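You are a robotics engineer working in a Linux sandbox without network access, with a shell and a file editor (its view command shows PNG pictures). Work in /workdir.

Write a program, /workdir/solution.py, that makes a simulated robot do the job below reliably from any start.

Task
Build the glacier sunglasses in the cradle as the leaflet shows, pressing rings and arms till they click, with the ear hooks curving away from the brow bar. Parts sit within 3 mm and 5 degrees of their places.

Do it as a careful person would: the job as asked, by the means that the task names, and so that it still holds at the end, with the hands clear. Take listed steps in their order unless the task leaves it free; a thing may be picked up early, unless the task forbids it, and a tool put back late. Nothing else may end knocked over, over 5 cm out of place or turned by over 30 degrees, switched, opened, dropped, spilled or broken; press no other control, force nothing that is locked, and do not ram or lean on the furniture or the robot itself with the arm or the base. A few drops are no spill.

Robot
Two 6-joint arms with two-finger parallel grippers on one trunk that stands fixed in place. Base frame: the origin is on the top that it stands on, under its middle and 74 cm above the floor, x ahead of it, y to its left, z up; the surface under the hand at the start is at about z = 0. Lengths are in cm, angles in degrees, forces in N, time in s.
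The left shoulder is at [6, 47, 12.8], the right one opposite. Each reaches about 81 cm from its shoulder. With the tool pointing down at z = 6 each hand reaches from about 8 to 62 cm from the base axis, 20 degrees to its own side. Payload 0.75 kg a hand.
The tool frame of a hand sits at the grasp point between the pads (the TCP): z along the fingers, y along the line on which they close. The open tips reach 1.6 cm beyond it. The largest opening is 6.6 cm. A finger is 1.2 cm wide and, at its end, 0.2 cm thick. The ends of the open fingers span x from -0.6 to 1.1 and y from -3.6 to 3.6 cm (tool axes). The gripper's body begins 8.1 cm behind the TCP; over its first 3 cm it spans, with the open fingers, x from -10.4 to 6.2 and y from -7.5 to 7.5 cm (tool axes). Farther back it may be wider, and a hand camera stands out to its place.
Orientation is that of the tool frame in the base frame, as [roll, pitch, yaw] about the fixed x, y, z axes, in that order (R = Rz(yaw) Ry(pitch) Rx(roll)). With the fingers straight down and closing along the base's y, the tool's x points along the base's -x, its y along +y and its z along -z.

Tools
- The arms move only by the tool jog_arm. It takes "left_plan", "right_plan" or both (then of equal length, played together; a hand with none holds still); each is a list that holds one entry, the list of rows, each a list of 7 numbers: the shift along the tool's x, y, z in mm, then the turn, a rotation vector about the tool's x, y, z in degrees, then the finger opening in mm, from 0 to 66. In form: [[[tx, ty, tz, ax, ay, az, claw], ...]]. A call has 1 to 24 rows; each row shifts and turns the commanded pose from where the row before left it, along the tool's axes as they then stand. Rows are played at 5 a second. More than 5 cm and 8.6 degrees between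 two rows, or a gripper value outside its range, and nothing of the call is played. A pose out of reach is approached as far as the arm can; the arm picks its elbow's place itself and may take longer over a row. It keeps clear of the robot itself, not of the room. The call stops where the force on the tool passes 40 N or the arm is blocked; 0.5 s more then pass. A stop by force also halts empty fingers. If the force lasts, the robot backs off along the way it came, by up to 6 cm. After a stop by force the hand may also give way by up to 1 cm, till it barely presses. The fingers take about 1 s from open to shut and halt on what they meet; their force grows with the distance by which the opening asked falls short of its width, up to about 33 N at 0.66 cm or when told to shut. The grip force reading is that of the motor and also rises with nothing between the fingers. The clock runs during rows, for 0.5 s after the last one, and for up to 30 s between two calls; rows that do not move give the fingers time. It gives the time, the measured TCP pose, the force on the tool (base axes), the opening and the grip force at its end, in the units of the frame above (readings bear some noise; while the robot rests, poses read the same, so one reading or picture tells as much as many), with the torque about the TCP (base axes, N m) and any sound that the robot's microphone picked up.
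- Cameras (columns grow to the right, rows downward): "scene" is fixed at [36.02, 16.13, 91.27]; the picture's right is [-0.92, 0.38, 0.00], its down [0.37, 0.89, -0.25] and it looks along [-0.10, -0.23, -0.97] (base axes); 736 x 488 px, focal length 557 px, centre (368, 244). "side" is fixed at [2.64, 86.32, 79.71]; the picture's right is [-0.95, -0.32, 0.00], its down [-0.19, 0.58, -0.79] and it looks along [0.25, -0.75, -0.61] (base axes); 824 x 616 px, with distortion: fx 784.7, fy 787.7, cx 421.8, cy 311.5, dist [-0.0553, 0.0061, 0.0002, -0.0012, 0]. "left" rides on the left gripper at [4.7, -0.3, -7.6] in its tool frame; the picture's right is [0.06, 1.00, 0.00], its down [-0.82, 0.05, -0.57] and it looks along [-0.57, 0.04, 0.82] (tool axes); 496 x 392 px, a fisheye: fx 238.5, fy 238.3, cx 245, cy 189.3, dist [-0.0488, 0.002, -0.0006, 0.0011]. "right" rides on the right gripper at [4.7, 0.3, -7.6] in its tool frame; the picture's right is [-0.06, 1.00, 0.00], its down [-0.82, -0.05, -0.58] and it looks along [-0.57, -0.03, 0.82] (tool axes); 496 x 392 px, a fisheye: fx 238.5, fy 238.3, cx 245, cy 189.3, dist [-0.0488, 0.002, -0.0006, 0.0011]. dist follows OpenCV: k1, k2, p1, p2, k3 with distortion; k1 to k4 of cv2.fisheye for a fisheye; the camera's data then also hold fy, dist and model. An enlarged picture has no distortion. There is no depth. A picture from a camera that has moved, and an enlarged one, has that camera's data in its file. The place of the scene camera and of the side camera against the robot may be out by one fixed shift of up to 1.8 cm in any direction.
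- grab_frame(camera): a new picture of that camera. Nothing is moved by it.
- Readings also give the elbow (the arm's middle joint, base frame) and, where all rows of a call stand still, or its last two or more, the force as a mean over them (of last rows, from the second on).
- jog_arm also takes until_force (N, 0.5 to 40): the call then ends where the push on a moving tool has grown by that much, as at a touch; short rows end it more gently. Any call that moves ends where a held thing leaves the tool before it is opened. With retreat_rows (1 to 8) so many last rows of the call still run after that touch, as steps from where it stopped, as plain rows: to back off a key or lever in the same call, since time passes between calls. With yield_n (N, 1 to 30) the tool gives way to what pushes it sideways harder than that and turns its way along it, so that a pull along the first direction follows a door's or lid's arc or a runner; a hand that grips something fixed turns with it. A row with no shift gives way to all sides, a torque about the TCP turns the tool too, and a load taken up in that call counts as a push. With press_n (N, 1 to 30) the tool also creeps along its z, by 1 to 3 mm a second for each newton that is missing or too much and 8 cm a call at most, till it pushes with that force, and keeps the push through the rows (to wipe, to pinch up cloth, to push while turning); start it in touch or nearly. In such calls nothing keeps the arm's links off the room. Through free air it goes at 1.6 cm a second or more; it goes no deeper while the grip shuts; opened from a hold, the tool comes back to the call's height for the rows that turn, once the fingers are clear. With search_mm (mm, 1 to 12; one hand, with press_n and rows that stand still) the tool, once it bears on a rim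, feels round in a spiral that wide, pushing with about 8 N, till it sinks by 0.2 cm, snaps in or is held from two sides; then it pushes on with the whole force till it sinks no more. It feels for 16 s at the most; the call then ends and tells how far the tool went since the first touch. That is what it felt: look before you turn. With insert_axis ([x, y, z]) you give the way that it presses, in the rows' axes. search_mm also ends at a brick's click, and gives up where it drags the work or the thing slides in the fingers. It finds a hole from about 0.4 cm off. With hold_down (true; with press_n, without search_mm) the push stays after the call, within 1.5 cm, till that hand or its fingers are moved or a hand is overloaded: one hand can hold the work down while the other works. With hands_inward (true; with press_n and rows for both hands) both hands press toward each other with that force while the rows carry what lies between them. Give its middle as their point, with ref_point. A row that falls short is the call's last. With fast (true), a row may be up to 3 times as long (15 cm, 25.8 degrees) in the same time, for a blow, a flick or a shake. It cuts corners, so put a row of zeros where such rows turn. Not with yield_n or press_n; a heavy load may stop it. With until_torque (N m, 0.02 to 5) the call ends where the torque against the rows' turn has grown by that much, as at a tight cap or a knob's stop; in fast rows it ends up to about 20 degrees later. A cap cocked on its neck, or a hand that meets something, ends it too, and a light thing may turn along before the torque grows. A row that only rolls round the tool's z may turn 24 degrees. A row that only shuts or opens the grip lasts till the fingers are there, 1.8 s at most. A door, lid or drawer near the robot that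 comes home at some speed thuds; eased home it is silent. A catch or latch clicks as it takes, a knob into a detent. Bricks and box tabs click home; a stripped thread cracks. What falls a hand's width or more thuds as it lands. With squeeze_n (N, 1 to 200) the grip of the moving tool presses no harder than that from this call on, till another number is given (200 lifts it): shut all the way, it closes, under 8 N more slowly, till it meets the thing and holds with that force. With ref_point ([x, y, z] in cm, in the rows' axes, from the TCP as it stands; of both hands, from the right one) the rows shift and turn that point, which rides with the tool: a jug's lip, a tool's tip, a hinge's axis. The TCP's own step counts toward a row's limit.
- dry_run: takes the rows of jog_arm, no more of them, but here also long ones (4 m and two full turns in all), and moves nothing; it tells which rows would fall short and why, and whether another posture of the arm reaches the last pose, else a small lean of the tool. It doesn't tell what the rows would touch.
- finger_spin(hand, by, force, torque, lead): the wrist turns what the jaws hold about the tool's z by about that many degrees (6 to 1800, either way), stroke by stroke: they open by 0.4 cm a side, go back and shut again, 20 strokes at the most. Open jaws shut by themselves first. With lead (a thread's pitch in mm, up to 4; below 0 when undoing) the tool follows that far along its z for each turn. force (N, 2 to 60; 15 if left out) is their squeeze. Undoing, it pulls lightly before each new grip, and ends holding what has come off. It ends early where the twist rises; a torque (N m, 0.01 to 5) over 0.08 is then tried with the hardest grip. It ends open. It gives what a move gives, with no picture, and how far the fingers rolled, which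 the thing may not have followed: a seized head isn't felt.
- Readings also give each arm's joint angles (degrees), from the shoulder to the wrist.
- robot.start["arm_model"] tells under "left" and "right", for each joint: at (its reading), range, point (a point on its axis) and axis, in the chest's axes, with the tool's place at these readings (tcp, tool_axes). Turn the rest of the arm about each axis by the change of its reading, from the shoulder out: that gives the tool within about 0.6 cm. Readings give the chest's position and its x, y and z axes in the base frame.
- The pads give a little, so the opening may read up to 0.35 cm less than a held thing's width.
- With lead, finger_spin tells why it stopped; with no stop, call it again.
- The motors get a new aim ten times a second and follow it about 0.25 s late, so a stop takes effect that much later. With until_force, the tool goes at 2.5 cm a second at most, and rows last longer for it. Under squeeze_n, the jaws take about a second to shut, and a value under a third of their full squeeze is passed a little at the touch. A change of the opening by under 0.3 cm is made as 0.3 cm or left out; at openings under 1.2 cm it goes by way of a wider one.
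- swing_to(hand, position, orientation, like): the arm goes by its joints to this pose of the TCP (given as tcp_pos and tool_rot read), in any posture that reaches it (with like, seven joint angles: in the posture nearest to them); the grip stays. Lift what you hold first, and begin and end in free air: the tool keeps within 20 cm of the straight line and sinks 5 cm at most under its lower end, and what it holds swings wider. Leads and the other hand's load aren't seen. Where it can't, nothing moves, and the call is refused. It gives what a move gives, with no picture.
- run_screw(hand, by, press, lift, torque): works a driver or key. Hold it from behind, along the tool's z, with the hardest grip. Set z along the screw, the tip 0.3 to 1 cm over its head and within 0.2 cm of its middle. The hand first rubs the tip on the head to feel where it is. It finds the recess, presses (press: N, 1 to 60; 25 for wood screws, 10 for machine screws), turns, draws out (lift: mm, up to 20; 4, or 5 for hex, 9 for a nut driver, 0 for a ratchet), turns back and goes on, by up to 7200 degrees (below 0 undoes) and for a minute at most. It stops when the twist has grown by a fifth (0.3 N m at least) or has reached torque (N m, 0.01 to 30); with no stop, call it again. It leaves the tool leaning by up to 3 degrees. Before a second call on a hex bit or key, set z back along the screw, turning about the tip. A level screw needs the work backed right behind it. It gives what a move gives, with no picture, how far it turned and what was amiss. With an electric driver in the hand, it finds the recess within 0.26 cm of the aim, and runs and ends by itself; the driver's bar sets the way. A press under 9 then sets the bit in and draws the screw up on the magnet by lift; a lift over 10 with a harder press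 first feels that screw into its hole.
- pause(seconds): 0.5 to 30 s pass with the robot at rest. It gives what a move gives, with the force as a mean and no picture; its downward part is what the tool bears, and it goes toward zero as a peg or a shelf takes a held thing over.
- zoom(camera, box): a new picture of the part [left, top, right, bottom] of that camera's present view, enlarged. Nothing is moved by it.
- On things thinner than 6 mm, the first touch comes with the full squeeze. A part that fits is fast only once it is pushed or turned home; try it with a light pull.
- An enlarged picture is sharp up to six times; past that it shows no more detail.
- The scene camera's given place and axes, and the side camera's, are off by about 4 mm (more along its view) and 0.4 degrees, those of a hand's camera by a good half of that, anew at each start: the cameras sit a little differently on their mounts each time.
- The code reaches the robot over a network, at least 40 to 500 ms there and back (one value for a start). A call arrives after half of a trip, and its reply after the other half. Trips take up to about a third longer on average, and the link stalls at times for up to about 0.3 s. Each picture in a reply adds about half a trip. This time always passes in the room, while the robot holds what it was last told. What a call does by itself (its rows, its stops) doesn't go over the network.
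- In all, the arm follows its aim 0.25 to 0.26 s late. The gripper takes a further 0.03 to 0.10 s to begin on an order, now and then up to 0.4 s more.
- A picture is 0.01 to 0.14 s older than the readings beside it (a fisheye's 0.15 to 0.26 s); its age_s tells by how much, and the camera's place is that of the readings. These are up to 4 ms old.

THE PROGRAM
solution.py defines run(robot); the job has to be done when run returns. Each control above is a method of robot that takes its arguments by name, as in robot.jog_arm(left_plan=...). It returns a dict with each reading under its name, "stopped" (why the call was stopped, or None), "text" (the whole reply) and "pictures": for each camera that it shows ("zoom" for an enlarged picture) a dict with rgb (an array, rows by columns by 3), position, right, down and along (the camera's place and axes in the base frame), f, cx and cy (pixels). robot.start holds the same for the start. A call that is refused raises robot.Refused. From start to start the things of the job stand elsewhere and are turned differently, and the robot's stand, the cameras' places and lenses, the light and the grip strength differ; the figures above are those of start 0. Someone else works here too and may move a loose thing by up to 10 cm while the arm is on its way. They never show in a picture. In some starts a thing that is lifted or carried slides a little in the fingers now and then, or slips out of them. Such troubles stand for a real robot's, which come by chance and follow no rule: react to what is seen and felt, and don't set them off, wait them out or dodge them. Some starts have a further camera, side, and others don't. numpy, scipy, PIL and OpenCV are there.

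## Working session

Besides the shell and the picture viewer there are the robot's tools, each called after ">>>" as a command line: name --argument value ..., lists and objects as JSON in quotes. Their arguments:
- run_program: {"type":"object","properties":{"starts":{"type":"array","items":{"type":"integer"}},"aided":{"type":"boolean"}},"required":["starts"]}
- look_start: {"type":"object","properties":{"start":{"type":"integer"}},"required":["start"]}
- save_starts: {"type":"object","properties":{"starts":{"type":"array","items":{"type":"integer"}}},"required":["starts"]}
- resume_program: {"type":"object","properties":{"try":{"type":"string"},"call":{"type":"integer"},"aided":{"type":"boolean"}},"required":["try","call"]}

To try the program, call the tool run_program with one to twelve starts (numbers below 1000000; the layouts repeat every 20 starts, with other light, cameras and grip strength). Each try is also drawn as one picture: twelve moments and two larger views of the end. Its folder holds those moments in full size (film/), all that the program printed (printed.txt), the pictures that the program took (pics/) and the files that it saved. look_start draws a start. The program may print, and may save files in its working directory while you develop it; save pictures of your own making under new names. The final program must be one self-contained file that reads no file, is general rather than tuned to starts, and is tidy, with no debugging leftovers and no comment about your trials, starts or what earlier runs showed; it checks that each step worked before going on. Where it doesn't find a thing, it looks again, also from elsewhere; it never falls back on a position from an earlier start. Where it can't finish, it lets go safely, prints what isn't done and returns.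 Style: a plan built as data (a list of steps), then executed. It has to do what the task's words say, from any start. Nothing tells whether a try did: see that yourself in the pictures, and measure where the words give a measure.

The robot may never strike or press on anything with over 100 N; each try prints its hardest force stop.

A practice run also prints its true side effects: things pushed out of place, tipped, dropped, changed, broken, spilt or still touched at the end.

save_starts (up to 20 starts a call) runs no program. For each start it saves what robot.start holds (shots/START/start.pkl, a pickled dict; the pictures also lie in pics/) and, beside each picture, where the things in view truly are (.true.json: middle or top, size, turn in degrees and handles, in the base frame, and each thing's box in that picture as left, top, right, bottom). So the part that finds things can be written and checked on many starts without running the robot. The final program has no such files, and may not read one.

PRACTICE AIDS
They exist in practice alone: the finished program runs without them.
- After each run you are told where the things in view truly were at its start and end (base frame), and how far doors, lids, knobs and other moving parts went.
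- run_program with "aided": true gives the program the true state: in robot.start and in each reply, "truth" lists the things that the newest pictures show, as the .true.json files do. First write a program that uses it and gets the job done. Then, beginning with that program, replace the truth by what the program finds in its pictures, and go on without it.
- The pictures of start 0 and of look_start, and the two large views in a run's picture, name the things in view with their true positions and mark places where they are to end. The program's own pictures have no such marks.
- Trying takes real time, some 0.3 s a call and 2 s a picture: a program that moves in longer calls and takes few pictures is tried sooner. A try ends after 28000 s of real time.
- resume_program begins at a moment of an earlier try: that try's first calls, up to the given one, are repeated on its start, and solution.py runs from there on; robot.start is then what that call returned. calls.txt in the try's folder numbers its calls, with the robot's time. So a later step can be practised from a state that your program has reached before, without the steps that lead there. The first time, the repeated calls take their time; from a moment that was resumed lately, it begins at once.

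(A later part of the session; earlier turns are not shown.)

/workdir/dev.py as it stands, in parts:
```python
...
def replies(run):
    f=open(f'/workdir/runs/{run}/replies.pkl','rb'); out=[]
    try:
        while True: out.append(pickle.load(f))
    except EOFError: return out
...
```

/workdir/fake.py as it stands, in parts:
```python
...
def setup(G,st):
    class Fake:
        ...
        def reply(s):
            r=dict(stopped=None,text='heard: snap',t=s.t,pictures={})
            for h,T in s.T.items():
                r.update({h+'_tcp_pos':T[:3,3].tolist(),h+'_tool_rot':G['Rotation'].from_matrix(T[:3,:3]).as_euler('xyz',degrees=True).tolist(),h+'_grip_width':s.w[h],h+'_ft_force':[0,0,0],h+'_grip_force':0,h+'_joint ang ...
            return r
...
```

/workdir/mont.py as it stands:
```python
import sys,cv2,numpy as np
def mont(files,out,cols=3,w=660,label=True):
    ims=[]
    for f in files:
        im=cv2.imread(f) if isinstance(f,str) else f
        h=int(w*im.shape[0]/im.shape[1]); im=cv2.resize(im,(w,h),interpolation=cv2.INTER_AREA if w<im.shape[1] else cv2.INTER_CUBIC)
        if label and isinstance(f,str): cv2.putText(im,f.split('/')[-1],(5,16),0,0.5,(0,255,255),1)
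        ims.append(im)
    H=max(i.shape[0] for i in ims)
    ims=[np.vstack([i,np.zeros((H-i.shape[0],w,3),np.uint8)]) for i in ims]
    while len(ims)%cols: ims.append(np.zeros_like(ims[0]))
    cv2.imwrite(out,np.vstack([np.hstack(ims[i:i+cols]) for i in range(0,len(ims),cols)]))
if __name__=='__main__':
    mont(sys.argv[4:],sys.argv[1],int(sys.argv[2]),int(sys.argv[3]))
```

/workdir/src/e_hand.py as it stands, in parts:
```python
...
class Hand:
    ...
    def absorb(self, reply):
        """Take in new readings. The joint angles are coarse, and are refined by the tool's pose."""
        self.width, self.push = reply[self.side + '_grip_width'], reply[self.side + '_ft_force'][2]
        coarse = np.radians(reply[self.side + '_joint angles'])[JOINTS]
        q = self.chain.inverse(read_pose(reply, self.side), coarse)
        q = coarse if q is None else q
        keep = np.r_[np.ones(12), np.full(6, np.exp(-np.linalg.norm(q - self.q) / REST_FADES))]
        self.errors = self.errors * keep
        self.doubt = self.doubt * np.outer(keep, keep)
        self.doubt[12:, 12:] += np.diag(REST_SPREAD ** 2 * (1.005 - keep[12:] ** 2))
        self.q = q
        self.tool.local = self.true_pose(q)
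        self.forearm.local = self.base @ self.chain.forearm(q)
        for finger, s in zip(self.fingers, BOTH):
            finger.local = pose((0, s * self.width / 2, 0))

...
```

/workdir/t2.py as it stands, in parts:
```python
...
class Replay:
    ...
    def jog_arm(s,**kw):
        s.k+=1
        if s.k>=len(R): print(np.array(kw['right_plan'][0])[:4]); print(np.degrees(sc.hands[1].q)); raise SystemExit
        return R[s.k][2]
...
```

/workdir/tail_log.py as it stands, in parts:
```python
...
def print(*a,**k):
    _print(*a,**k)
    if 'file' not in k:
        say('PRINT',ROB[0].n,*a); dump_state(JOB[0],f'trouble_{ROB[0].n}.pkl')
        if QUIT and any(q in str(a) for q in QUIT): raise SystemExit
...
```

```bash
cd /workdir && cat tail_dev.py tail_log.py dev.py fv.py | head -260; ls runs/ | tail -20
```

```text
# ---- development harness (never part of the final program) ----
import pickle,os,io,time,traceback
np.set_printoptions(precision=2,suppress=True,linewidth=160)
class Recorder:
    def __init__(s,robot): s.r=robot; s.start=robot.start; s.Refused=robot.Refused; s.n=0; s.forces=[]; s.t=robot.start.get('t',0); s.f=open('replies.pkl','wb'); pickle.dump(robot.start,s.f)
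    def __getattr__(s,name):
        def call(**kw):
            r=getattr(s.r,name)(**kw); s.n+=1; s.t=r.get('t',s.t); s.last=r; s.truth=r.get('truth',s.__dict__.get('truth'))
            if name=='jog_arm': s.forces.append({h:r[h+'_ft_force'][2] for h in('left','right')})
            slim=dict(r,pictures={k:{a:b for a,b in p.items() if a!='rgb'} for k,p in r.get('pictures',{}).items()})
            pickle.dump((name,kw,slim),s.f); s.f.flush(); return r
        return call
class Saver(pickle.Pickler):
    def persistent_id(s,o):
        if isinstance(o,Shape): return ('shape',[k for k,v in SHAPES.items() if v is o][0])
        if type(o).__name__ in('Recorder','Replay'): return ('robot',)
        if isinstance(o,type) and globals().get(o.__name__) is o and o.__name__ in MINE: return ('class',o.__name__)
        if callable(o) and getattr(o,'__globals__',None) is globals(): return ('class',o.__name__)
MINE=('Body','Hand','Scene','Chain','Grasp','Step','Job','Seat','Shot','Meeting','Leg','Fit')
def dump_state(o,path):
    with open(path,'wb') as f: Saver(f).dump(o)
def load_state(path,robot):
    u=type('U',(pickle.Unpickler,),dict(persistent_load=lambda s,i:SHAPES[i[1]] if i[0]=='shape' else robot if i[0]=='robot' else globals()[i[1]]))
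    return u(open(path,'rb')).load()
def overlay(shot,F=None,k=1,bodies=None):
    im=np.ascontiguousarray(shot.rgb[:,:,::-1]).astype(np.uint8)
    im=cv2.resize(im,None,fx=k,fy=k,interpolation=cv2.INTER_CUBIC) if k!=1 else im
    pt=lambda a:(int(((a[0]+.5)*k-.5)*16),int(((a[1]+.5)*k-.5)*16))
    if F:
        for s,b,sm,uv,miss,floor in F.detail:
            if s is shot:
                for a,m,fl in zip(uv,miss,floor):
                    cv2.circle(im,pt(a),20,(0,255,0) if abs(m)<2.5*fl else (255,0,255) if abs(m)<500 else (0,0,255),-1,cv2.LINE_AA,4)
    for b in bodies or []:
        V=inv(shot.camera.T)@b.T; e=b.shape.outline(inv(V)[:3,3])
        for i,j,_ in e:
            Q=apply(V,np.linspace(b.shape.corners[i],b.shape.corners[j],8))
            if (Q[:,2]>.3).all(): cv2.polylines(im,[np.clip([pt(a) for a in shot.project(Q)],-1e6,1e6).astype(np.int32)],False,(255,255,0),1,cv2.LINE_AA,4)
    return im
def tw(T):
    d=untwist(T); return '[%.2f %.2f %.2f | %.1f %.1f %.1f]'%(*d[:3],*np.degrees(d[3:]))
LOG=[None]
def say(*a):
    if LOG[0] is None: LOG[0]=open('dev.txt','w')
    print(*a,file=LOG[0],flush=True)
_study=Scene.study
def study(self,shots):
    before=[h.tool.T for h,_ in shots]; t=time.process_time(); F=_study(self,shots); n=self.robot.n
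    os.makedirs('fits',exist_ok=True)
    for k,(h,s) in enumerate(shots): cv2.imwrite(f'fits/{n:04d}_{k}.jpg',overlay(s,F),[1,88])
    seen={id(h):(h,b) for (h,_),b in zip(shots,before)}
    say(f'  look@{n} t={self.robot.t:.0f} {time.process_time()-t:.1f}s',*[h.side[0]+tw(inv(b)@h.tool.T) for h,b in seen.values()],' '.join(f'{b.name[:2]}{F.found.get(b,0)}/{k}' for b,k in F.sought.items() if k>9))
    self.last=[(s.rgb.astype(np.uint8),s.f,s.centre,s.fisheye,s.camera.T) for _,s in shots]; return F
Scene.study=study

NAMES={'glacier frame':'frame','dark lens':'lens','lens ring':'ring','temple arm':'arm','side shield':'shield','ear hook':'hook'}
def true_of(robot,part):
    tr=robot.__dict__.get('truth') or []; c=[t for t in tr if t['name']=='frame cradle']
    if c: robot.origin=np.array([*c[0]['centre'][:2],0]); robot.yaw=c[0]['yaw']+90
    o=robot.__dict__.get('origin'); L=[t for t in tr if NAMES.get(t['name'])==part.name]
    if o is None or not L: return ''
    R=turn(Z,-robot.yaw); t=min(L,key=lambda t:np.linalg.norm(R@(t['centre']-o)-part.middle))
    c=R@(t['centre']-o); f=lambda v:' '.join('%.1f'%x for x in v)
    return f"TRUE {f(c)} yaw {t['yaw']+90-robot.yaw:.0f} tilt {t.get('tilt')} ERR {f(part.middle-c)}"
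# ---- logging + resume (dev only) ----
def _wrap(name,pre=None,post_=None,owner=None):
    G=globals(); f=getattr(owner,name) if owner else G[name]
    def g(*a,**k):
        if pre: say(f'{name}@{ROB[0].n}',pre(*a,**k))
        r=f(*a,**k)
        if post_: say(f' ={name}@{ROB[0].n}',post_(r,*a,**k))
        return r
    g.__name__=name
    setattr(owner,name,g) if owner else G.__setitem__(name,g)
ROB=[None]; JOB=[None]
def _g(g): return '%sw%.1f/%.0f'%('nip' if g.feel else '',g.width,angle_between(g.pose[:3,2],-Z))
def _off(part,seat): return tw(inv(seat.at())@part.T)
def _F(hand): return 'F%.0f w%.2f c%d'%(hand.push,hand.width,hand.clicks)
_wrap('first_leg',None,lambda r,s,goals,holder=None:'NONE' if r.hand is None else f'{s.part.name} {r.cost:.1f} {r.hand.side} {_g(r.grasp)} '+('goal' if r.end in goals else 'meet '+_g(r.end.grasp) if isinstance(r.end,Meeting) else 'halt '+tw(r.end.at())),Planner)
_wrap('grip',lambda sc,h,p,g:f'{p.name} {tw(p.T)}',lambda r,sc,h,p,g:f'{tw(inv(g.pose)@inv(p.local))} {_F(h)}')
_wrap('behold',None,lambda r,sc,hs,p,*a:f'{p.name} {tw(inv(PADS)@p.local@p.pivot if sc.holder(p) else p.local)} {true_of(sc.robot,p)}')
_wrap('line_up',None,lambda r,sc,h,s:f'{len(r)} {_off(h.held,s)}')
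_wrap('touch_down',None,lambda r,h,s,*a:f'{_off(h.held,s)} {_F(h)}')
_wrap('press',None,lambda r,h,w,c:f'{r} {_F(h)} peak {ROB[0].peak(h):.0f}')
_wrap('advance',None,lambda r,h,w,d,*a,**k:f'{w[2]:.1f} {d:.2f} {r} {_F(h)}')
_wrap('examine',lambda sc,p,f,*a:f'{p.name} {f}',lambda r,sc,p,f,*a:f'{r} {tw(p.T)} {true_of(sc.robot,p)}')
_wrap('search',lambda sc,p,*a:f'{p.name} missed {p.missed}')
_wrap('let_go',lambda sc,h,*a:h.side)
_wrap('set_aside',lambda sc,h,*a:h.side)
_wrap('pass_on',lambda sc,h,m:h.side)
_wrap('inspect',lambda s:'',lambda r,s:''.join(f'\nFINAL {k} {tw(p.local)} {true_of(ROB[0],p)}' for k,p in s.parts.items() if k!='cradle'),Job)
Recorder.peak=lambda s,h:max(f[h.side] for f in s.forces[-4:])
_fit=fit
def fit(shots,bodies,free,**kw):
    F=_fit(shots,bodies,free,**kw)
    if len(free)==1 and free[0].shape is not None and shots[0].screens:
        p=free[0]; say('    cand',tw(p.T),F.found.get(p),F.sought.get(p))
    return F
_print=print
def print(*a,**k):
    _print(*a,**k)
    if 'file' not in k:
        say('PRINT',ROB[0].n,*a); dump_state(JOB[0],f'trouble_{ROB[0].n}.pkl')
        if QUIT and any(q in str(a) for q in QUIT): raise SystemExit
_travel=travel
def travel(scene,hand,T):
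    JOB[0].goal=(hand.side,T); _travel(scene,hand,T)
_do=Job.do
def do(self,step):
    r=ROB[0]; dump_state(self,f'state_{r.n}.pkl'); say(f'#### {step.name} @{r.n} t={r.t:.0f}')
    if step.name==STOP or r.t>TMAX: raise SystemExit
    HOOK(self,step); _do(self,step)
    say('DONE',step.name,tw(self.parts[step.name].local),true_of(r,self.parts[step.name]))
Job.do=do
_init=Job.__init__
def init(self,robot):
    JOB[0]=self
    if robot.t>1 and RESUME:
        self.__dict__.update(load_state('/workdir/runs/'+RESUME,robot).__dict__); robot.n=int(re.findall(r'\d+',RESUME)[-1])
    else: _init(self,robot)
    PLAN[:]=[s for s in PLAN if not any(k in s.name for k in SKIP)]
Job.__init__=init
_run=run
def run(robot):
    robot=ROB[0]=Recorder(robot)
    try: _run(robot)
    except SystemExit: pass
    except Exception: print(traceback.format_exc())
RESUME=None; SKIP=(); STOP=None; QUIT=(); TMAX=4200; HOOK=lambda job,step:None
import glob,os,pickle
exec(''.join(open(f).read()+'\n' for f in sorted(glob.glob('/workdir/src/[a-z]_*.py'))))
from mont import mont
def load(run):
    L=pickle.load(open(f'runs/{run}/log.pkl','rb'))
    return L,[e for e in L if 'png' in e]
def img(e): return cv2.imdecode(e['png'],1)
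def pic(e): return dict(e['pic'],rgb=img(e)[:,:,::-1])
def campose(p): return pose(p['position'],nearest_rotation(np.array([p['right'],p['down'],p['along']]).T))
def eul(r): return Rotation.from_euler('xyz',r,degrees=True).as_matrix()
def rd(r,h): return pose(r[h+'_tcp_pos'],eul(r[h+'_tool_rot']))
def overlay(shot,F=None,k=1,bodies=None):
    im=np.ascontiguousarray(shot.rgb[:,:,::-1]).astype(np.uint8)
    im=cv2.resize(im,None,fx=k,fy=k,interpolation=cv2.INTER_CUBIC) if k!=1 else im
    pt=lambda a:(int(((a[0]+.5)*k-.5)*16),int(((a[1]+.5)*k-.5)*16))
    if F:
        for s,b,sm,uv,miss,floor in F.detail:
            if s is shot:
                uv=shot.pixels(apply(b.T,sm['P']))
                for a,m,fl,n in zip(uv,miss,floor,sm['normal']):
                    cv2.circle(im,pt(a),20,(0,255,0) if abs(m)<2.5*fl else (255,0,255) if abs(m)<500 else (0,0,255),-1,cv2.LINE_AA,4)
    for b in bodies or []:
        V=inv(shot.camera.T)@b.T; e=b.shape.outline(inv(V)[:3,3])
        for i,j,_ in e:
            Q=apply(V,np.linspace(b.shape.corners[i],b.shape.corners[j],8))
            if (Q[:,2]>.3).all(): cv2.polylines(im,[np.clip([pt(a) for a in shot.project(Q)],-1e6,1e6).astype(np.int32)],False,(255,255,0),1,cv2.LINE_AA,4)
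    return im
np.set_printoptions(precision=3,suppress=True,linewidth=160)
def replies(run):
    f=open(f'/workdir/runs/{run}/replies.pkl','rb'); out=[]
    try:
        while True: out.append(pickle.load(f))
    except EOFError: return out
class Replay: pass
def state(path):
    u=type('U',(pickle.Unpickler,),dict(persistent_load=lambda s,i:SHAPES[i[1]] if i[0]=='shape' else None if i[0]=='robot' else globals()[i[1]]))
    return u(open('/workdir/runs/'+path,'rb')).load()
def tw(T):
    d=untwist(T); return '[%.2f %.2f %.2f | %.1f %.1f %.1f]'%(*d[:3],*np.degrees(d[3:]))
def nearest(scene,hand,q,width=None):
    out=[]
    ol=hand.outline_at(q,hand.width if width is None else width); nm=['f+','f-','palm','fore']
    if hand.held: ol.append((hand.held.shape,hand.true_pose(q)@hand.held.local)); nm.append('held')
    for b in scene.fixtures+scene.parts+hand.partner.bodies:
        if b is hand.held: continue
        for n,(s,T) in zip(nm,ol): out.append((round(separation(s,T,b.shape,b.T,5),2),n,b.name))
    return sorted(out)[:3]
import sys,glob
from mont import mont
run=sys.argv[1]; cols=int(sys.argv[2]); w=int(sys.argv[3]); fs=[]
for a in sys.argv[4:]:
    n,_,k=a.partition('_'); fs+=sorted(glob.glob(f'runs/{run}/fits/{int(n):04d}_{k or "*"}.jpg'))
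mont(fs,'pics/m1.png',cols,w)
010_start3
010_start4
011_start10
011_start8
012_start10
013_start10
014_start0
014_start10
014_start3
014_start7
015_start0
015_start1
015_start11
015_start13
015_start18
015_start2
015_start4
015_start5
015_start6
015_start9
```

```bash
cd /workdir && for s in 0 2 4 6 13 9 18; do echo "== $s"; grep "DONE\|PRINT\|FINAL" runs/015_start$s/dev.txt | cut -c1-170 | head -14; done
```

```text
== 0
DONE frame [0.00 0.03 2.64 | 0.0 -0.4 -0.5] TRUE 0.0 0.0 3.2 yaw 0 tilt 0 ERR -0.0 0.0 0.0
DONE left lens [-0.04 3.60 0.25 | 1.4 -0.1 0.2] TRUE 0.1 3.7 2.9 yaw -1 tilt 0 ERR -0.1 -0.1 0.1
PRINT 335 right lens: the lens is not in its place
PRINT 370 right lens: the fingers did not close on the lens
PRINT 412 right lens: the fingers did not close on the lens
PRINT 454 right lens: the fingers did not close on the lens
PRINT 491 right lens: the fingers did not close on the lens
PRINT 535 right lens: the fingers did not close on the lens
PRINT 591 right lens: the fingers did not close on the lens
PRINT 631 right lens: the fingers did not close on the lens
PRINT 641 Not done: right lens, left ring, right ring, left arm, right arm, left shield, right shield, left hook, right hook.
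== 2
DONE frame [0.01 0.00 2.66 | 0.1 -0.3 0.5] TRUE 0.0 0.0 3.2 yaw 1 tilt 0 ERR 0.0 0.0 0.1
PRINT 260 left lens: the frame is not where it was
DONE frame [-0.05 0.06 2.64 | -0.1 -0.3 -0.4] TRUE 0.0 0.1 3.2 yaw 0 tilt 0 ERR -0.0 -0.0 0.0
PRINT 513 left lens: the lens is not in its place
PRINT 548 left lens: the fingers did not close on the lens
PRINT 591 left lens: the fingers did not close on the lens
PRINT 630 left lens: the fingers did not close on the lens
PRINT 709 right lens: the lens is not where it was
DONE frame [-0.02 0.09 2.64 | 0.0 -0.4 -0.1] TRUE 0.0 0.1 3.2 yaw 0 tilt 0 ERR -0.0 -0.0 0.0
PRINT 936 right lens: there is no free way for the left hand
DONE frame [-0.02 -0.04 2.69 | 0.4 -0.2 0.6] TRUE -0.0 -0.1 3.2 yaw 0 tilt 0 ERR -0.0 0.1 0.1
PRINT 1168 right lens: the lens is not where it was
PRINT 1193 right lens: the frame is not where it was
DONE frame [0.04 -0.05 2.63 | 0.2 -0.3 -0.1] TRUE 0.1 -0.1 3.2 yaw -1 tilt 0 ERR -0.1 0.1 0.0
== 4
DONE frame [-0.08 -0.07 2.65 | 0.1 -0.3 0.3] TRUE 0.0 -0.1 3.2 yaw 0 tilt 0 ERR -0.1 0.0 0.0
DONE left lens [0.01 3.65 0.23 | -2.0 1.9 -0.1] TRUE 0.0 3.7 2.9 yaw -1 tilt 0 ERR -0.0 -0.0 0.1
PRINT 323 right lens: the lens is not in its place
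PRINT 360 right lens: the fingers did not close on the lens
PRINT 403 right lens: the fingers did not close on the lens
PRINT 447 right lens: the fingers did not close on the lens
PRINT 492 right lens: the fingers did not close on the lens
PRINT 541 right lens: the fingers did not close on the lens
PRINT 583 right lens: the fingers did not close on the lens
PRINT 627 right lens: the fingers did not close on the lens
PRINT 635 Not done: right lens, left ring, right ring, left arm, right arm, left shield, right shield, left hook, right hook.
== 6
DONE frame [-0.02 -0.06 2.65 | 0.1 -0.3 0.3] TRUE 0.0 -0.1 3.2 yaw 0 tilt 0 ERR -0.0 0.0 0.0
DONE left lens [-0.07 3.63 0.24 | 0.9 -3.0 0.2] TRUE 0.0 3.6 2.9 yaw 0 tilt 0 ERR -0.0 0.1 0.1
PRINT 343 right lens: the lens is not in its place
PRINT 380 right lens: the fingers did not close on the lens
PRINT 451 right lens: the fingers did not close on the lens
DONE frame [0.02 0.06 2.70 | 3.7 -0.7 -0.2] TRUE 0.2 1.2 3.6 yaw 0 tilt 3 ERR -0.1 -1.2 -0.3
PRINT 628 right lens: the fingers did not close on the lens
PRINT 703 frame: the frame does not go down
PRINT 729 frame: no grasp brings the frame to its place
PRINT 886 frame: the frame is not in its place
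PRINT 1003 frame: the frame is not in its place
PRINT 1101 frame: the frame does not go down
PRINT 1129 frame: something holds the right hand down
PRINT 1168 frame: no grasp brings the frame to its place
== 13
DONE frame [-0.09 -0.09 2.65 | -0.0 -0.3 0.8] TRUE -0.1 -0.1 3.2 yaw 1 tilt 0 ERR 0.0 0.0 0.0
PRINT 257 left lens: the lens is not in its place
PRINT 296 left lens: the fingers did not close on the lens
PRINT 336 left lens: the fingers did not close on the lens
PRINT 379 left lens: the fingers did not close on the lens
PRINT 424 left lens: the fingers did not close on the lens
PRINT 463 left lens: the fingers did not close on the lens
PRINT 506 left lens: the fingers did not close on the lens
PRINT 549 left lens: the fingers did not close on the lens
PRINT 559 Not done: left lens, right lens, left ring, right ring, left arm, right arm, left shield, right shield, left hook, right hook.
== 9
DONE frame [-0.02 0.01 2.63 | 0.1 -0.5 0.1] TRUE 0.0 0.0 3.2 yaw 0 tilt 0 ERR -0.0 0.0 0.0
DONE left lens [-0.02 3.54 0.30 | 0.5 -0.2 -0.0] TRUE 0.0 3.7 2.9 yaw 0 tilt 0 ERR -0.0 -0.0 0.1
PRINT 331 right lens: the lens is not in its place
DONE left ring [-0.04 3.69 0.44 | -0.4 0.4 -0.3] TRUE 0.0 3.7 3.3 yaw 5 tilt 0 ERR -0.1 -0.0 0.0
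DONE right ring [-0.01 -3.67 0.45 | 0.5 0.5 -0.3] TRUE 0.0 -3.7 3.3 yaw 1 tilt 0 ERR -0.0 -0.2 0.0
DONE left arm [0.81 7.04 0.43 | 0.1 0.0 -0.0] TRUE 0.5 6.9 8.8 yaw 2 tilt 0 ERR 0.0 0.1 0.0
DONE right arm [0.81 -7.06 0.43 | -0.1 0.2 0.0] TRUE 0.9 -7.1 8.8 yaw 1 tilt 0 ERR -0.1 -0.1 -0.0
DONE left shield [0.00 -0.05 0.85 | -0.1 -1.1 0.4] TRUE 0.7 6.9 5.3 yaw 1 tilt 0 ERR -0.2 0.0 0.2
DONE right shield [-0.01 0.00 0.86 | -0.1 0.3 -0.9] TRUE 1.0 -7.1 5.3 yaw 181 tilt 0 ERR -0.1 -0.1 0.2
DONE left hook [0.05 -0.02 9.63 | -2.6 -2.5 0.4] TRUE -0.3 7.1 14.8 yaw 2 tilt 4 ERR -0.0 -0.1 0.1
DONE right hook [0.05 -0.00 9.61 | 0.1 -1.6 0.2] TRUE 0.0 -7.0 14.8 yaw 1 tilt 2 ERR 0.1 -0.2 0.1
FINAL frame [0.01 -0.07 2.66 | 0.1 -0.9 1.9] TRUE 0.0 0.0 3.2 yaw 1 tilt 0 ERR 0.0 -0.1 0.1
FINAL left lens [-0.03 3.57 0.19 | 1.1 -0.6 -0.1] TRUE -0.1 3.7 2.9 yaw 2 tilt 0 ERR -0.0 -0.2 0.0
FINAL right lens [-0.03 -3.63 0.27 | -0.8 0.9 0.6] TRUE 0.1 -3.5 2.9 yaw 3 tilt 0 ERR -0.0 -0.2 0.1
== 18
PRINT 171 frame: the frame is not where it was
DONE frame [0.05 -0.04 2.64 | -0.1 -0.5 -0.4] TRUE 0.1 0.0 3.2 yaw 0 tilt 0 ERR -0.1 -0.0 0.0
PRINT 357 left lens: the lens is not in its place
PRINT 396 left lens: the fingers did not close on the lens
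DONE right lens [-0.02 -3.56 0.17 | -0.6 0.5 -0.1] TRUE -0.1 -3.5 2.9 yaw -3 tilt 0 ERR -0.0 0.0 0.0
PRINT 541 left ring: the fingers did not close on the ring
PRINT 578 left ring: the fingers did not close on the ring
PRINT 615 left ring: the fingers did not close on the ring
PRINT 650 left ring: the fingers did not close on the ring
PRINT 689 left ring: the fingers did not close on the ring
PRINT 728 left ring: the fingers did not close on the ring
PRINT 763 left ring: the fingers did not close on the ring
PRINT 797 left ring: the fingers did not close on the ring
PRINT 801 Not done: left ring, right ring, left arm, right arm, left shield, right shield, left hook, right hook.
```

```bash
cd /workdir && for s in 0 4 13 ; do echo "== $s"; grep -v "look@\|cand" runs/015_start$s/dev.txt | awk '/#### .* lens/{p=1} p' | cut -c1-150 | grep -v "first_leg\|^grip" | head -44; done
```

```text
== 0
#### left lens @188 t=319
 =behold@196 lens [-2.01 12.52 1.84 | -0.3 -0.2 -0.0] TRUE -2.0 12.5 1.9 yaw 0 tilt 0 ERR -0.0 0.0 0.0
 =behold@203 lens [-2.01 12.52 1.86 | -0.5 0.2 -0.1] TRUE -2.0 12.5 1.9 yaw 0 tilt 0 ERR -0.0 0.0 0.1
 =advance@205 -1.0 0.15 True F4 w5.70 c0
 =grip@207 [0.11 -0.00 0.08 | 0.1 0.0 0.0] F5 w4.44 c0
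 =advance@211 1.0 1.00 True F-7 w4.44 c0
 =behold@214 lens [-0.13 0.02 -0.10 | 1.2 1.5 0.4] TRUE -2.0 12.5 3.0 yaw 0 tilt 0 ERR -0.1 0.1 0.1
 =behold@219 lens [-0.11 0.01 -0.12 | 0.9 1.1 0.4] TRUE 0.0 3.6 6.7 yaw 0 tilt 2 ERR -0.1 0.0 0.2
 =behold@230 lens [-0.12 0.01 -0.09 | 0.9 0.6 0.4] TRUE 0.1 3.5 5.3 yaw 0 tilt 2 ERR -0.1 0.0 0.0
 =behold@236 lens [-0.09 0.01 -0.14 | 0.8 1.3 0.4] TRUE 0.0 3.6 3.9 yaw 0 tilt 1 ERR 0.0 -0.0 0.1
 =behold@244 lens [-0.10 0.01 -0.14 | 0.6 1.6 0.4] TRUE 0.1 3.7 3.8 yaw 0 tilt 2 ERR -0.1 -0.1 0.2
 =line_up@244 2 [0.02 0.01 1.02 | 0.1 0.2 0.3]
 =advance@246 -1.0 1.42 False F8 w4.44 c0
 =touch_down@246 [0.07 -0.09 0.72 | -0.0 0.2 0.3] F8 w4.44 c0
let_go@247 left
 =advance@254 1.0 1.00 True F-3 w4.94 c0
 =advance@258 1.0 1.50 True F-3 w6.59 c0
 =behold@263 lens [-0.04 3.60 0.25 | 1.4 -0.1 0.2] TRUE 0.1 3.7 2.9 yaw -1 tilt 0 ERR -0.1 -0.1 0.1
DONE left lens [-0.04 3.60 0.25 | 1.4 -0.1 0.2] TRUE 0.1 3.7 2.9 yaw -1 tilt 0 ERR -0.1 -0.1 0.1
#### right lens @263 t=428
 =behold@271 lens [-2.03 21.52 1.83 | 0.9 0.6 0.0] TRUE -2.0 21.5 1.9 yaw 0 tilt 0 ERR -0.0 0.0 0.0
 =behold@277 lens [-2.03 21.51 1.82 | 1.2 0.7 -0.1] TRUE -2.0 21.5 1.9 yaw 0 tilt 0 ERR -0.0 0.0 0.0
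 =advance@280 -1.0 0.29 True F5 w5.70 c0
 =grip@282 [0.00 -0.03 0.15 | 0.3 0.1 0.0] F4 w4.40 c0
 =advance@286 1.0 1.00 True F-7 w4.40 c0
 =behold@289 lens [-0.04 0.00 -0.16 | -0.2 -0.1 -0.2] TRUE -2.0 21.4 3.1 yaw 0 tilt 0 ERR -0.1 0.1 0.1
 =behold@294 lens [-0.03 -0.00 -0.17 | -0.4 -0.1 -0.3] TRUE -0.1 -3.5 6.7 yaw -1 tilt 1 ERR -0.1 0.1 0.1
 =behold@302 lens [-0.06 0.00 -0.08 | -0.3 -1.1 -0.4] TRUE 0.1 -3.8 5.3 yaw 0 tilt 2 ERR -0.0 -0.0 0.0
 =behold@313 lens [-0.07 0.00 -0.08 | -0.4 -1.1 -0.5] TRUE 0.0 -3.5 3.9 yaw -1 tilt 0 ERR 0.0 -0.1 -0.0
 =line_up@313 2 [0.01 0.04 0.95 | 0.3 -0.1 0.2]
 =advance@318 -1.0 1.35 False F12 w4.40 c0
 =touch_down@318 [0.16 -0.26 0.71 | -0.5 -0.6 0.1] F12 w4.40 c0
let_go@319 left
 =advance@326 1.0 1.00 True F-3 w4.89 c0
 =advance@330 1.0 1.50 True F-5 w6.59 c0
 =behold@335 lens [0.15 -3.76 0.45 | -4.8 -5.4 0.1] TRUE -0.1 -3.6 3.2 yaw -3 tilt 9 ERR 0.0 -0.1 -0.0
PRINT 335 right lens: the lens is not in its place
search@336 lens missed 0
examine@336 lens [-0.2  -3.51  2.95]
 =examine@352 True [-0.06 -3.61 3.09 | -4.5 -5.8 -1.5] TRUE -0.1 -3.6 3.2 yaw -3 tilt 9 ERR 0.0 0.0 -0.0
#### right lens @352 t=566
 =behold@357 lens [0.12 -3.73 0.54 | -5.0 -6.0 -0.1] TRUE -0.1 -3.6 3.2 yaw -3 tilt 9 ERR 0.0 0.0 0.1
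 =behold@365 lens [0.12 -3.75 0.54 | -5.2 -6.8 -0.1] TRUE -0.1 -3.6 3.2 yaw -3 tilt 9 ERR -0.0 -0.0 0.1
 =advance@367 -1.0 0.26 True F4 w5.68 c0
== 4
#### left lens @168 t=293
 =behold@176 lens [-2.04 21.54 1.81 | -0.1 -1.4 0.0] TRUE -2.0 21.5 1.9 yaw 0 tilt 0 ERR -0.0 0.0 0.0
 =behold@182 lens [-2.04 21.54 1.81 | 0.2 -1.1 0.1] TRUE -2.0 21.5 1.9 yaw 0 tilt 0 ERR -0.0 0.0 0.0
 =advance@184 -1.0 0.29 True F4 w5.72 c0
 =grip@186 [-0.03 -0.01 0.09 | -0.1 0.0 0.3] F8 w4.46 c0
 =advance@189 1.0 1.00 True F-7 w4.46 c0
 =behold@192 lens [-0.04 -0.01 -0.08 | 0.1 0.5 -0.2] TRUE -2.1 21.6 2.9 yaw 0 tilt 0 ERR -0.1 0.1 -0.0
 =behold@197 lens [-0.03 -0.01 -0.09 | 0.1 0.6 -0.3] TRUE 0.0 3.6 6.7 yaw 0 tilt 1 ERR -0.0 0.0 0.1
 =behold@206 lens [-0.04 -0.02 -0.07 | -0.2 0.6 -0.4] TRUE -0.2 3.7 4.8 yaw -1 tilt 2 ERR 0.0 -0.0 0.1
 =behold@217 lens [-0.00 -0.02 -0.13 | -0.3 0.7 -0.4] TRUE -0.1 3.5 4.0 yaw 0 tilt 1 ERR 0.0 0.0 0.1
 =line_up@217 2 [0.02 0.02 1.15 | 0.0 -0.2 -0.1]
 =advance@220 -1.0 1.55 False F9 w4.43 c0
 =touch_down@220 [-0.01 -0.00 0.64 | -0.2 -0.3 -0.1] F9 w4.43 c0
let_go@221 left
 =advance@227 1.0 1.00 True F-5 w4.97 c0
 =advance@230 1.0 1.50 True F-6 w6.59 c0
 =behold@235 lens [0.01 3.65 0.23 | -2.0 1.9 -0.1] TRUE 0.0 3.7 2.9 yaw -1 tilt 0 ERR -0.0 -0.0 0.1
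DONE left lens [0.01 3.65 0.23 | -2.0 1.9 -0.1] TRUE 0.0 3.7 2.9 yaw -1 tilt 0 ERR -0.0 -0.0 0.1
#### right lens @235 t=421
 =behold@242 lens [-2.03 12.59 1.82 | -0.2 -0.9 0.0] TRUE -2.0 12.5 1.9 yaw 0 tilt 0 ERR -0.0 0.1 0.0
 =behold@248 lens [-2.03 12.62 1.84 | 0.4 -0.9 -0.0] TRUE -2.0 12.5 1.9 yaw 0 tilt 0 ERR -0.0 0.1 0.0
 =advance@250 -1.0 0.17 True F4 w5.69 c0
 =grip@252 [0.01 0.02 0.03 | 0.2 0.1 0.1] F8 w4.46 c0
 =advance@255 1.0 1.00 True F-6 w4.46 c0
 =behold@258 lens [0.01 -0.01 -0.05 | 0.3 0.6 -0.1] TRUE -2.1 12.6 3.0 yaw 0 tilt 0 ERR -0.0 0.1 -0.0
 =behold@263 lens [0.02 -0.01 -0.07 | 0.2 0.7 -0.0] TRUE -0.1 -3.5 6.6 yaw 0 tilt 1 ERR -0.0 0.1 0.1
 =behold@272 lens [-0.00 0.00 -0.02 | 0.8 0.1 0.1] TRUE -0.1 -3.5 4.9 yaw 0 tilt 2 ERR -0.1 -0.1 0.1
 =behold@279 lens [0.05 -0.01 -0.08 | 0.3 -0.2 -0.2] TRUE -0.1 -3.5 3.8 yaw 0 tilt 1 ERR 0.1 0.0 0.2
 =behold@291 lens [0.04 -0.02 -0.10 | -0.2 0.7 -0.4] TRUE -0.2 -3.6 3.7 yaw 0 tilt 1 ERR -0.0 0.0 0.1
 =behold@297 lens [0.06 -0.01 -0.11 | 0.0 0.4 -0.4] TRUE -0.1 -3.6 3.8 yaw -1 tilt 2 ERR -0.0 0.1 0.1
 =behold@303 lens [0.05 -0.01 -0.14 | -0.4 1.3 -0.6] TRUE -0.1 -3.6 3.8 yaw -1 tilt 2 ERR 0.0 0.0 0.2
 =line_up@303 2 [0.01 -0.01 1.07 | 0.5 -0.6 0.0]
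 =advance@308 -1.0 1.47 False F12 w4.46 c0
 =touch_down@308 [0.10 -0.16 0.63 | -0.2 -0.9 -0.1] F12 w4.46 c0
let_go@309 left
 =advance@315 1.0 1.00 True F-6 w4.97 c0
 =advance@318 1.0 1.50 True F-1 w6.59 c0
 =behold@323 lens [0.07 -3.73 0.51 | -10.2 -2.4 -0.1] TRUE -0.1 -3.7 3.2 yaw -2 tilt 9 ERR 0.0 0.1 0.0
PRINT 323 right lens: the lens is not in its place
search@324 lens missed 0
examine@324 lens [-0.15 -3.49  2.94]
 =examine@340 True [-0.14 -3.70 3.16 | -8.7 -3.9 -1.3] TRUE -0.1 -3.7 3.2 yaw -2 tilt 9 ERR -0.0 0.0 0.1
#### right lens @340 t=606
 =behold@347 lens [0.04 -3.84 0.62 | -9.0 -3.9 -0.2] TRUE -0.1 -3.7 3.2 yaw -2 tilt 9 ERR -0.0 -0.0 0.2
== 13
#### left lens @185 t=312
 =behold@193 lens [-2.03 12.54 1.82 | -0.3 -0.8 0.0] TRUE -2.1 12.4 1.9 yaw 0 tilt 0 ERR 0.1 0.1 0.0
 =behold@200 lens [-2.02 12.54 1.82 | -0.7 -0.7 0.2] TRUE -2.1 12.4 1.9 yaw 0 tilt 0 ERR 0.1 0.1 0.0
 =advance@202 -1.0 0.27 True F4 w5.70 c0
 =grip@204 [-0.14 -0.00 0.13 | 0.2 -0.2 0.2] F6 w4.44 c0
 =advance@207 1.0 1.00 True F-5 w4.44 c0
 =behold@210 lens [0.05 0.01 -0.13 | 0.3 1.3 -0.4] TRUE -2.1 12.5 2.9 yaw 1 tilt 0 ERR 0.0 0.1 0.0
 =behold@215 lens [0.09 -0.00 -0.17 | 0.0 1.1 -0.2] TRUE -0.1 3.5 6.9 yaw 1 tilt 2 ERR -0.0 0.0 0.0
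 =behold@226 lens [0.06 0.01 -0.11 | 0.3 -0.0 0.2] TRUE 0.0 3.4 5.4 yaw 1 tilt 1 ERR -0.0 0.0 -0.0
 =behold@238 lens [0.08 0.02 -0.13 | 0.7 -0.1 0.1] TRUE -0.1 3.5 4.0 yaw 2 tilt 1 ERR -0.0 0.0 -0.0
 =line_up@238 2 [0.02 -0.02 1.05 | 0.1 -0.1 0.1]
 =advance@242 -1.0 1.45 False F10 w4.44 c0
 =touch_down@242 [0.11 -0.13 0.70 | -0.1 -0.5 -0.1] F10 w4.44 c0
let_go@243 left
 =advance@249 1.0 1.00 True F-4 w4.94 c0
 =advance@252 1.0 1.50 True F-6 w6.60 c0
 =behold@257 lens [0.25 3.49 0.48 | -2.8 -7.3 -0.3] TRUE 0.1 3.5 3.2 yaw 1 tilt 12 ERR -0.0 -0.1 0.0
PRINT 257 left lens: the lens is not in its place
search@258 lens missed 0
examine@258 lens [-0.16  3.54  2.93]
 =examine@278 True [0.11 3.42 3.12 | -3.3 -9.4 0.6] TRUE 0.1 3.5 3.2 yaw 1 tilt 12 ERR -0.0 -0.1 0.0
#### left lens @278 t=478
 =behold@284 lens [0.26 3.49 0.56 | -3.0 -9.4 -0.3] TRUE 0.1 3.5 3.2 yaw 1 tilt 12 ERR -0.0 -0.1 0.1
 =behold@290 lens [0.26 3.47 0.60 | -4.1 -11.1 -0.2] TRUE 0.1 3.5 3.2 yaw 1 tilt 12 ERR -0.0 -0.1 0.2
 =advance@293 -1.0 0.34 True F3 w5.70 c0
PRINT 296 left lens: the fingers did not close on the lens
 =advance@302 1.0 1.50 True F-4 w5.65 c0
search@303 lens missed 0
examine@303 lens [-0.15  3.53  2.95]
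 =examine@318 True [0.26 3.62 3.15 | -2.4 -8.9 0.7] TRUE 0.2 3.7 3.2 yaw 2 tilt 12 ERR 0.0 -0.1 0.0
#### left lens @318 t=551
 =behold@323 lens [0.24 3.50 0.52 | -2.9 -8.5 -1.0] TRUE 0.2 3.7 3.2 yaw 2 tilt 12 ERR 0.0 -0.1 0.1
 =behold@329 lens [0.24 3.50 0.53 | -3.1 -8.1 -1.0] TRUE 0.2 3.7 3.2 yaw 2 tilt 12 ERR 0.0 -0.1 0.1
 =advance@333 -1.0 0.20 True F3 w5.65 c0
PRINT 336 left lens: the fingers did not close on the lens
 =advance@342 1.0 1.50 True F-4 w5.66 c0
search@343 lens missed 0
examine@343 lens [0.   3.73 2.96]
 =examine@359 True [0.26 3.62 3.14 | -2.5 -9.2 0.7] TRUE 0.2 3.6 3.2 yaw 1 tilt 12 ERR 0.1 0.0 0.0
#### left lens @359 t=625
 =behold@364 lens [0.24 3.47 0.52 | -1.9 -8.4 -0.5] TRUE 0.2 3.6 3.2 yaw 1 tilt 12 ERR 0.1 0.0 0.1
 =behold@372 lens [0.24 3.47 0.52 | -1.9 -8.2 -0.3] TRUE 0.2 3.6 3.2 yaw 1 tilt 12 ERR 0.1 0.0 0.1
 =advance@376 -1.0 0.18 True F3 w5.66 c0
PRINT 379 left lens: the fingers did not close on the lens
```

```bash
cd /workdir && for s in 2 ; do echo "== $s"; grep -v "cand" runs/015_start$s/dev.txt | awk '/#### .* lens/{p=1} p' | cut -c1-170 | head -52; done; echo == 1;  grep "DONE\|PRINT\|FINAL" runs/015_start1/dev.txt | cut -c1-170 | head -14
```

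```text
== 2
#### left lens @211 t=350
 =first_leg@211 lens 0.7 left w4.5/0 goal
 =first_leg@211 lens 1.6 left w4.5/0 goal
 =first_leg@211 lens 0.7 left w4.5/0 goal
grip@211 lens [-2.02 12.53 1.79 | 0.4 -0.2 -0.1]
  look@216 t=364 0.5s l[0.32 0.03 0.04 | -0.2 0.1 -0.1] bo128/180 le81/94 ri16/17 ri8/15 ar15/19 fr61/74 le37/39
 =behold@216 lens [-2.01 12.55 1.79 | 0.6 0.1 -0.0] TRUE -2.0 12.5 1.9 yaw 0 tilt 0 ERR -0.0 0.1 -0.0
  look@222 t=375 0.4s l[0.03 0.02 -0.00 | -0.0 -0.1 0.0] bo124/165 le94/101 ri14/16 ar12/18 fr51/65 le43/51
 =behold@222 lens [-2.01 12.57 1.79 | 0.9 0.4 -0.1] TRUE -2.0 12.5 1.9 yaw 0 tilt 0 ERR -0.0 0.1 -0.0
 =advance@226 -1.0 0.16 True F3 w5.70 c0
 =grip@228 [-0.01 -0.01 0.08 | 0.1 0.2 -0.1] F5 w4.44 c0
 =advance@232 1.0 1.00 True F-6 w4.44 c0
 =advance@235 1.0 1.50 True F-5 w4.44 c0
  look@238 t=402 1.3s l[0.06 -0.02 -0.02 | 0.1 0.1 -0.1] bo139/168 le61/65 ri14/18 ri7/14 ar8/10 fr51/76 le5/29
 =behold@238 lens [0.00 0.00 -0.12 | -0.1 1.2 -0.0] TRUE -2.0 12.5 4.8 yaw 0 tilt 0 ERR -0.0 0.1 0.0
  look@243 t=409 1.7s l[0.12 0.02 -0.03 | -0.0 0.1 0.0] bo177/292 le55/83 ri13/22 ri17/17 ho10/10 fr1/235 sh6/11 sh11/11 le0/31
 =behold@243 lens [0.01 -0.00 -0.13 | -0.2 0.4 0.2] TRUE 0.7 3.2 7.9 yaw 1 tilt 5 ERR -0.0 0.1 0.1
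  look@251 t=422 3.4s l[0.04 0.00 0.02 | -0.1 0.0 -0.1] r[0.16 0.02 -0.10 | 0.2 0.1 -0.1] bo305/477 le75/111 ri25/40 ri14/15 ho15/15 fr3/430 sh14/18 sh16/19 le0/65 ar33/3
 =behold@251 lens [-0.01 -0.01 -0.08 | -0.3 -0.4 0.2] TRUE 0.2 3.3 6.1 yaw 2 tilt 7 ERR 0.0 0.0 0.1
  look@260 t=444 2.9s l[-0.00 0.00 0.01 | 0.1 -0.0 -0.0] r[-0.00 0.01 0.03 | -0.0 -0.0 -0.0] bo277/426 le77/132 ri27/41 ri18/20 ho12/12 fr6/422 sh11/18 sh13/17 le1/48 ar3
 =behold@260 lens [0.03 -0.00 -0.19 | 0.4 1.2 -0.1] TRUE 0.2 3.4 5.1 yaw 1 tilt 7 ERR 0.0 0.1 0.2
PRINT 260 left lens: the frame is not where it was
set_aside@261 left
 =advance@271 -1.0 5.23 False F11 w4.44 c0
let_go@272 left
 =advance@277 1.0 1.00 True F-3 w4.94 c0
 =advance@281 1.0 1.50 True F-6 w6.60 c0
search@281 frame missed 3
examine@281 frame [0.  0.  3.2]
  look@288 t=498 0.2s l[0.13 -0.04 -0.10 | -0.2 0.0 -0.1] bo82/135 ri13/13 ar11/15 le0/13
  look@291 t=499 1.2s l[-0.01 -0.01 0.07 | 0.0 -0.0 0.1] bo219/364 ri29/35 ar15/19 ar25/31 sh10/23 sh15/17 le0/43
  look@297 t=511 0.2s r[0.10 -0.01 -0.09 | 0.1 0.5 -0.1] bo102/146 le4/12 ar16/17 sh10/14
  look@300 t=513 0.3s r[0.02 -0.02 0.05 | -0.0 0.0 -0.1] bo283/407 le6/18 ar35/36 ar21/22 sh16/23 le3/21 ri0/10
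 =examine@300 False [0.70 -3.15 3.24 | -147.5 -95.1 -1.2] TRUE 3.4 -8.1 3.2 yaw -9 tilt 0 ERR -2.7 5.0 -0.6
  look@307 t=529 0.4s l[0.02 -0.02 0.01 | 0.1 0.2 0.1] r[-0.02 0.07 0.01 | 0.1 0.0 -0.0] bo135/230 ri34/46 ri25/35 ar12/12 ho12/13 ho10/10 sh11/16 sh10/12 le0/19
examine@307 frame [ 3.51 -8.18  3.48]
  look@313 t=543 0.2s r[0.07 -0.07 -0.03 | 0.2 0.3 -0.1] bo93/131 le5/10 ri15/16 ar15/15 ar14/14 sh11/12 sh9/12
  look@316 t=545 0.3s r[0.01 -0.05 0.03 | -0.1 0.0 0.0] bo226/309 le5/10 ri56/71 ar23/23 ar32/32 sh21/27 sh24/30
  look@320 t=553 0.5s r[0.16 0.13 -0.24 | -0.3 0.2 0.1] bo70/132 ri16/18 ri19/23 ar16/17 ar6/10 ho10/10 sh5/11
  look@323 t=555 0.4s r[0.05 0.01 -0.02 | 0.1 -0.0 0.1] bo187/305 ri60/67 ri48/53 ar16/17 ar24/28 ho16/16 ho23/23 sh12/16 sh22/26
 =examine@323 True [3.39 -8.14 2.66 | -0.1 -1.4 -9.2] TRUE 3.4 -8.1 3.2 yaw -9 tilt 0 ERR -0.0 -0.0 0.1
#### frame @323 t=555
 =first_leg@323 frame 1.1 right w5.5/0 goal
grip@323 frame [3.39 -8.14 2.66 | -0.1 -1.4 -9.2]
  look@328 t=567 0.5s r[0.42 0.18 -0.07 | 0.2 0.4 -0.1] bo176/205 ri38/38 ri55/57 ho21/21 sh23/28 sh12/12 fr186/226
 =behold@328 frame [3.38 -8.11 2.70 | -0.2 -0.1 -9.5] TRUE 3.4 -8.1 3.2 yaw -9 tilt 0 ERR -0.0 -0.0 0.1
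  look@335 t=582 0.5s r[0.05 0.00 0.01 | 0.1 -0.0 0.0] bo174/205 ri45/51 ri47/50 ho23/24 sh18/32 fr202/249
 =behold@335 frame [3.39 -8.11 2.70 | -0.0 0.6 -9.5] TRUE 3.4 -8.1 3.2 yaw -9 tilt 0 ERR -0.0 -0.0 0.1
 =advance@338 -1.0 0.22 True F4 w6.57 c0
 =grip@340 [-0.07 0.01 0.14 | 0.1 0.1 0.4] F3 w5.43 c0
 =advance@345 1.0 1.50 True F-7 w5.43 c0
  look@348 t=603 0.6s r[0.04 0.03 -0.01 | 0.0 0.0 0.0] bo165/206 ri24/32 ri52/56 sh17/23 fr233/289
== 1
DONE frame [-0.08 -0.06 2.65 | -0.1 -0.3 0.7] TRUE -0.1 0.0 3.2 yaw 1 tilt 0 ERR 0.0 -0.1 0.0
PRINT 212 left lens: the lens is not where it was
PRINT 304 left lens: the frame is not where it was
DONE frame [-0.01 -0.00 2.61 | -0.0 -0.4 0.1] TRUE 0.0 -0.1 3.2 yaw 0 tilt 0 ERR -0.0 0.1 0.0
PRINT 552 left lens: the frame is not where it was
DONE frame [0.04 0.05 2.60 | 0.0 -0.2 -0.4] TRUE 0.1 -0.1 3.2 yaw -1 tilt 0 ERR -0.1 0.1 -0.0
PRINT 815 left lens: the frame is not where it was
DONE frame [0.04 0.09 2.61 | 0.1 -0.4 0.0] TRUE 0.1 -0.0 3.2 yaw -1 tilt 0 ERR -0.1 0.1 0.0
PRINT 1080 left lens: the frame is not where it was
DONE frame [0.02 -0.02 2.64 | 0.0 -0.3 -0.4] TRUE 0.0 0.0 3.2 yaw -1 tilt 0 ERR 0.0 -0.0 0.0
PRINT 1312 left lens: the lens is not where it was
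DONE frame [0.02 -0.06 2.64 | 0.6 -0.1 0.6] TRUE -0.0 -0.1 3.2 yaw 0 tilt 0 ERR 0.0 0.0 0.0
PRINT 1541 left lens: the lens is not where it was
DONE frame [0.02 0.15 2.64 | 0.0 -0.2 0.5] TRUE 0.0 0.2 3.2 yaw 0 tilt 0 ERR 0.0 -0.0 0.0
```

```bash
cd /workdir && cat > an20.py <<'E'
from dev import *
import sys
run=sys.argv[1]; a,b=int(sys.argv[2]),int(sys.argv[3])
R=replies(run)
for n in range(a,b+1):
    name,kw,r=R[n]
    side='left' if 'left_plan' in kw else 'right' if 'right_plan' in kw else None
    if name=='jog_arm':
        rows=np.array(kw[side+'_plan'][0]); print(n,side,len(rows),rows[:,:3].sum(0).round(1),'open',rows[-1,6],'->',r[side+'_tcp_pos'],'w',r[side+'_grip_width'],'gf',r[side+'_grip_force'],'F',r[side+'_ft_force'],r['stopped'] or '', re.findall('heard.*',r['text']))
E
python an20.py 015_start18 530 541; grep -v "cand" runs/015_start18/dev.txt | awk '/#### left ring/{p=1} p' | cut -c1-170 | head -16; grep -h "=grip" runs/01[45]_start*/dev.txt | grep -o "w[0-9.]*" | sort | uniq -c | awk '{printf "%s:%s ",$2,$1}'
```

```text
530 right 18 [-10.5   7.8   6.5] open 66.0 -> [31.31, -18.42, 8.24] w 6.57 gf 0.0 F [1.7, 1.2, 4.2]  []
531 right 17 [-0.9  0.3  8.5] open 66.0 -> [31.35, -18.45, 7.46] w 6.57 gf 0.2 F [0.9, 1.8, 4.0]  []
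532 right 2 [0. 0. 0.] open 64.80000000000001 -> [31.34, -18.47, 7.43] w 6.57 gf 0.1 F [1.7, 1.3, 3.9]  []
533 right 16 [-0.4  0.1 10.7] open 64.80000000000001 -> [31.32, -18.54, 6.36] w 6.57 gf 0.0 F [1.2, 0.0, 4.7]  []
537 right 16 [ 0.7  0.4 11.1] open 64.80000000000001 -> [31.36, -18.4, 5.21] w 6.57 gf 0.1 F [1.0, 1.1, 4.6]  []
538 right 4 [0.  0.  2.5] open 64.80000000000001 -> [31.37, -18.39, 4.94] w 6.57 gf 0.2 F [1.2, 0.5, 4.6]  []
539 right 2 [0. 0. 0.] open 0.0 -> [31.43, -18.41, 4.75] w 0.0 gf 8.6 F [-0.1, 0.5, 0.8]  []
541 right 2 [0. 0. 0.] open 64.80000000000001 -> [31.31, -18.43, 4.73] w 6.45 gf 0.1 F [0.5, 0.5, 1.5]  []
#### left ring @521 t=944
 =first_leg@521 ring 0.3 right w5.3/0 goal
 =first_leg@521 ring 0.3 right w5.3/0 goal
 =first_leg@521 ring 0.3 right w5.3/0 goal
grip@523 ring [-2.01 -13.57 1.64 | -0.0 -0.1 0.0]
  look@529 t=962 0.3s r[-0.07 -0.51 0.54 | -0.3 0.6 -0.1] bo127/174 ri188/215 ri22/25 fr12/20 sh12/13 sh11/14
 =behold@529 ring [-2.00 -13.52 1.69 | -0.0 0.1 -0.0] TRUE -2.0 -13.5 1.9 yaw 0 tilt 0 ERR -0.0 -0.0 0.0
  look@536 t=976 0.3s r[-0.04 0.01 0.10 | -0.1 0.1 -0.0] bo108/154 ri186/208 ri27/28 ho10/10 fr7/13 sh11/12
 =behold@536 ring [-2.00 -13.51 1.70 | 0.3 0.2 -0.2] TRUE -2.0 -13.5 1.9 yaw 0 tilt 0 ERR -0.0 -0.0 0.1
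 =advance@538 -1.0 0.25 True F5 w6.57 c0
PRINT 541 left ring: the fingers did not close on the ring
search@543 ring missed 0
examine@543 ring [ -2.   -13.52   1.95]
  look@547 t=995 0.2s r[-0.22 -0.06 0.25 | -0.1 -0.8 -0.0] bo80/135 le15/16 ri20/26 ho10/10 fr49/56
  look@550 t=996 0.3s r[0.01 -0.00 0.02 | -0.0 -0.1 -0.0] bo129/214 le14/17 ri37/48 ho10/10 fr53/55
  look@555 t=1006 0.3s r[-1.02 -0.50 0.80 | 0.9 0.5 -0.3] bo76/81 le3/11 ri29/31 ho16/16 ho15/15 fr49/63
w0.32:4 w0.33:4 w0.34:2 w0.35:2 w0.59:1 w0.60:1 w0.62:1 w0.84:1 w0.85:4 w0.86:4 w0.87:3 w0.88:2 w0.89:2 w0.90:1 w1.37:2 w4.39:1 w4.40:1 w4.42:2 w4.44:16 w4.46:6 w4.47:1 w5.21:3 w5.22:1 w5.40:2 w5.41:13 w5.42:2 w5.43:10 w5.44:2 w5.45:2 
```

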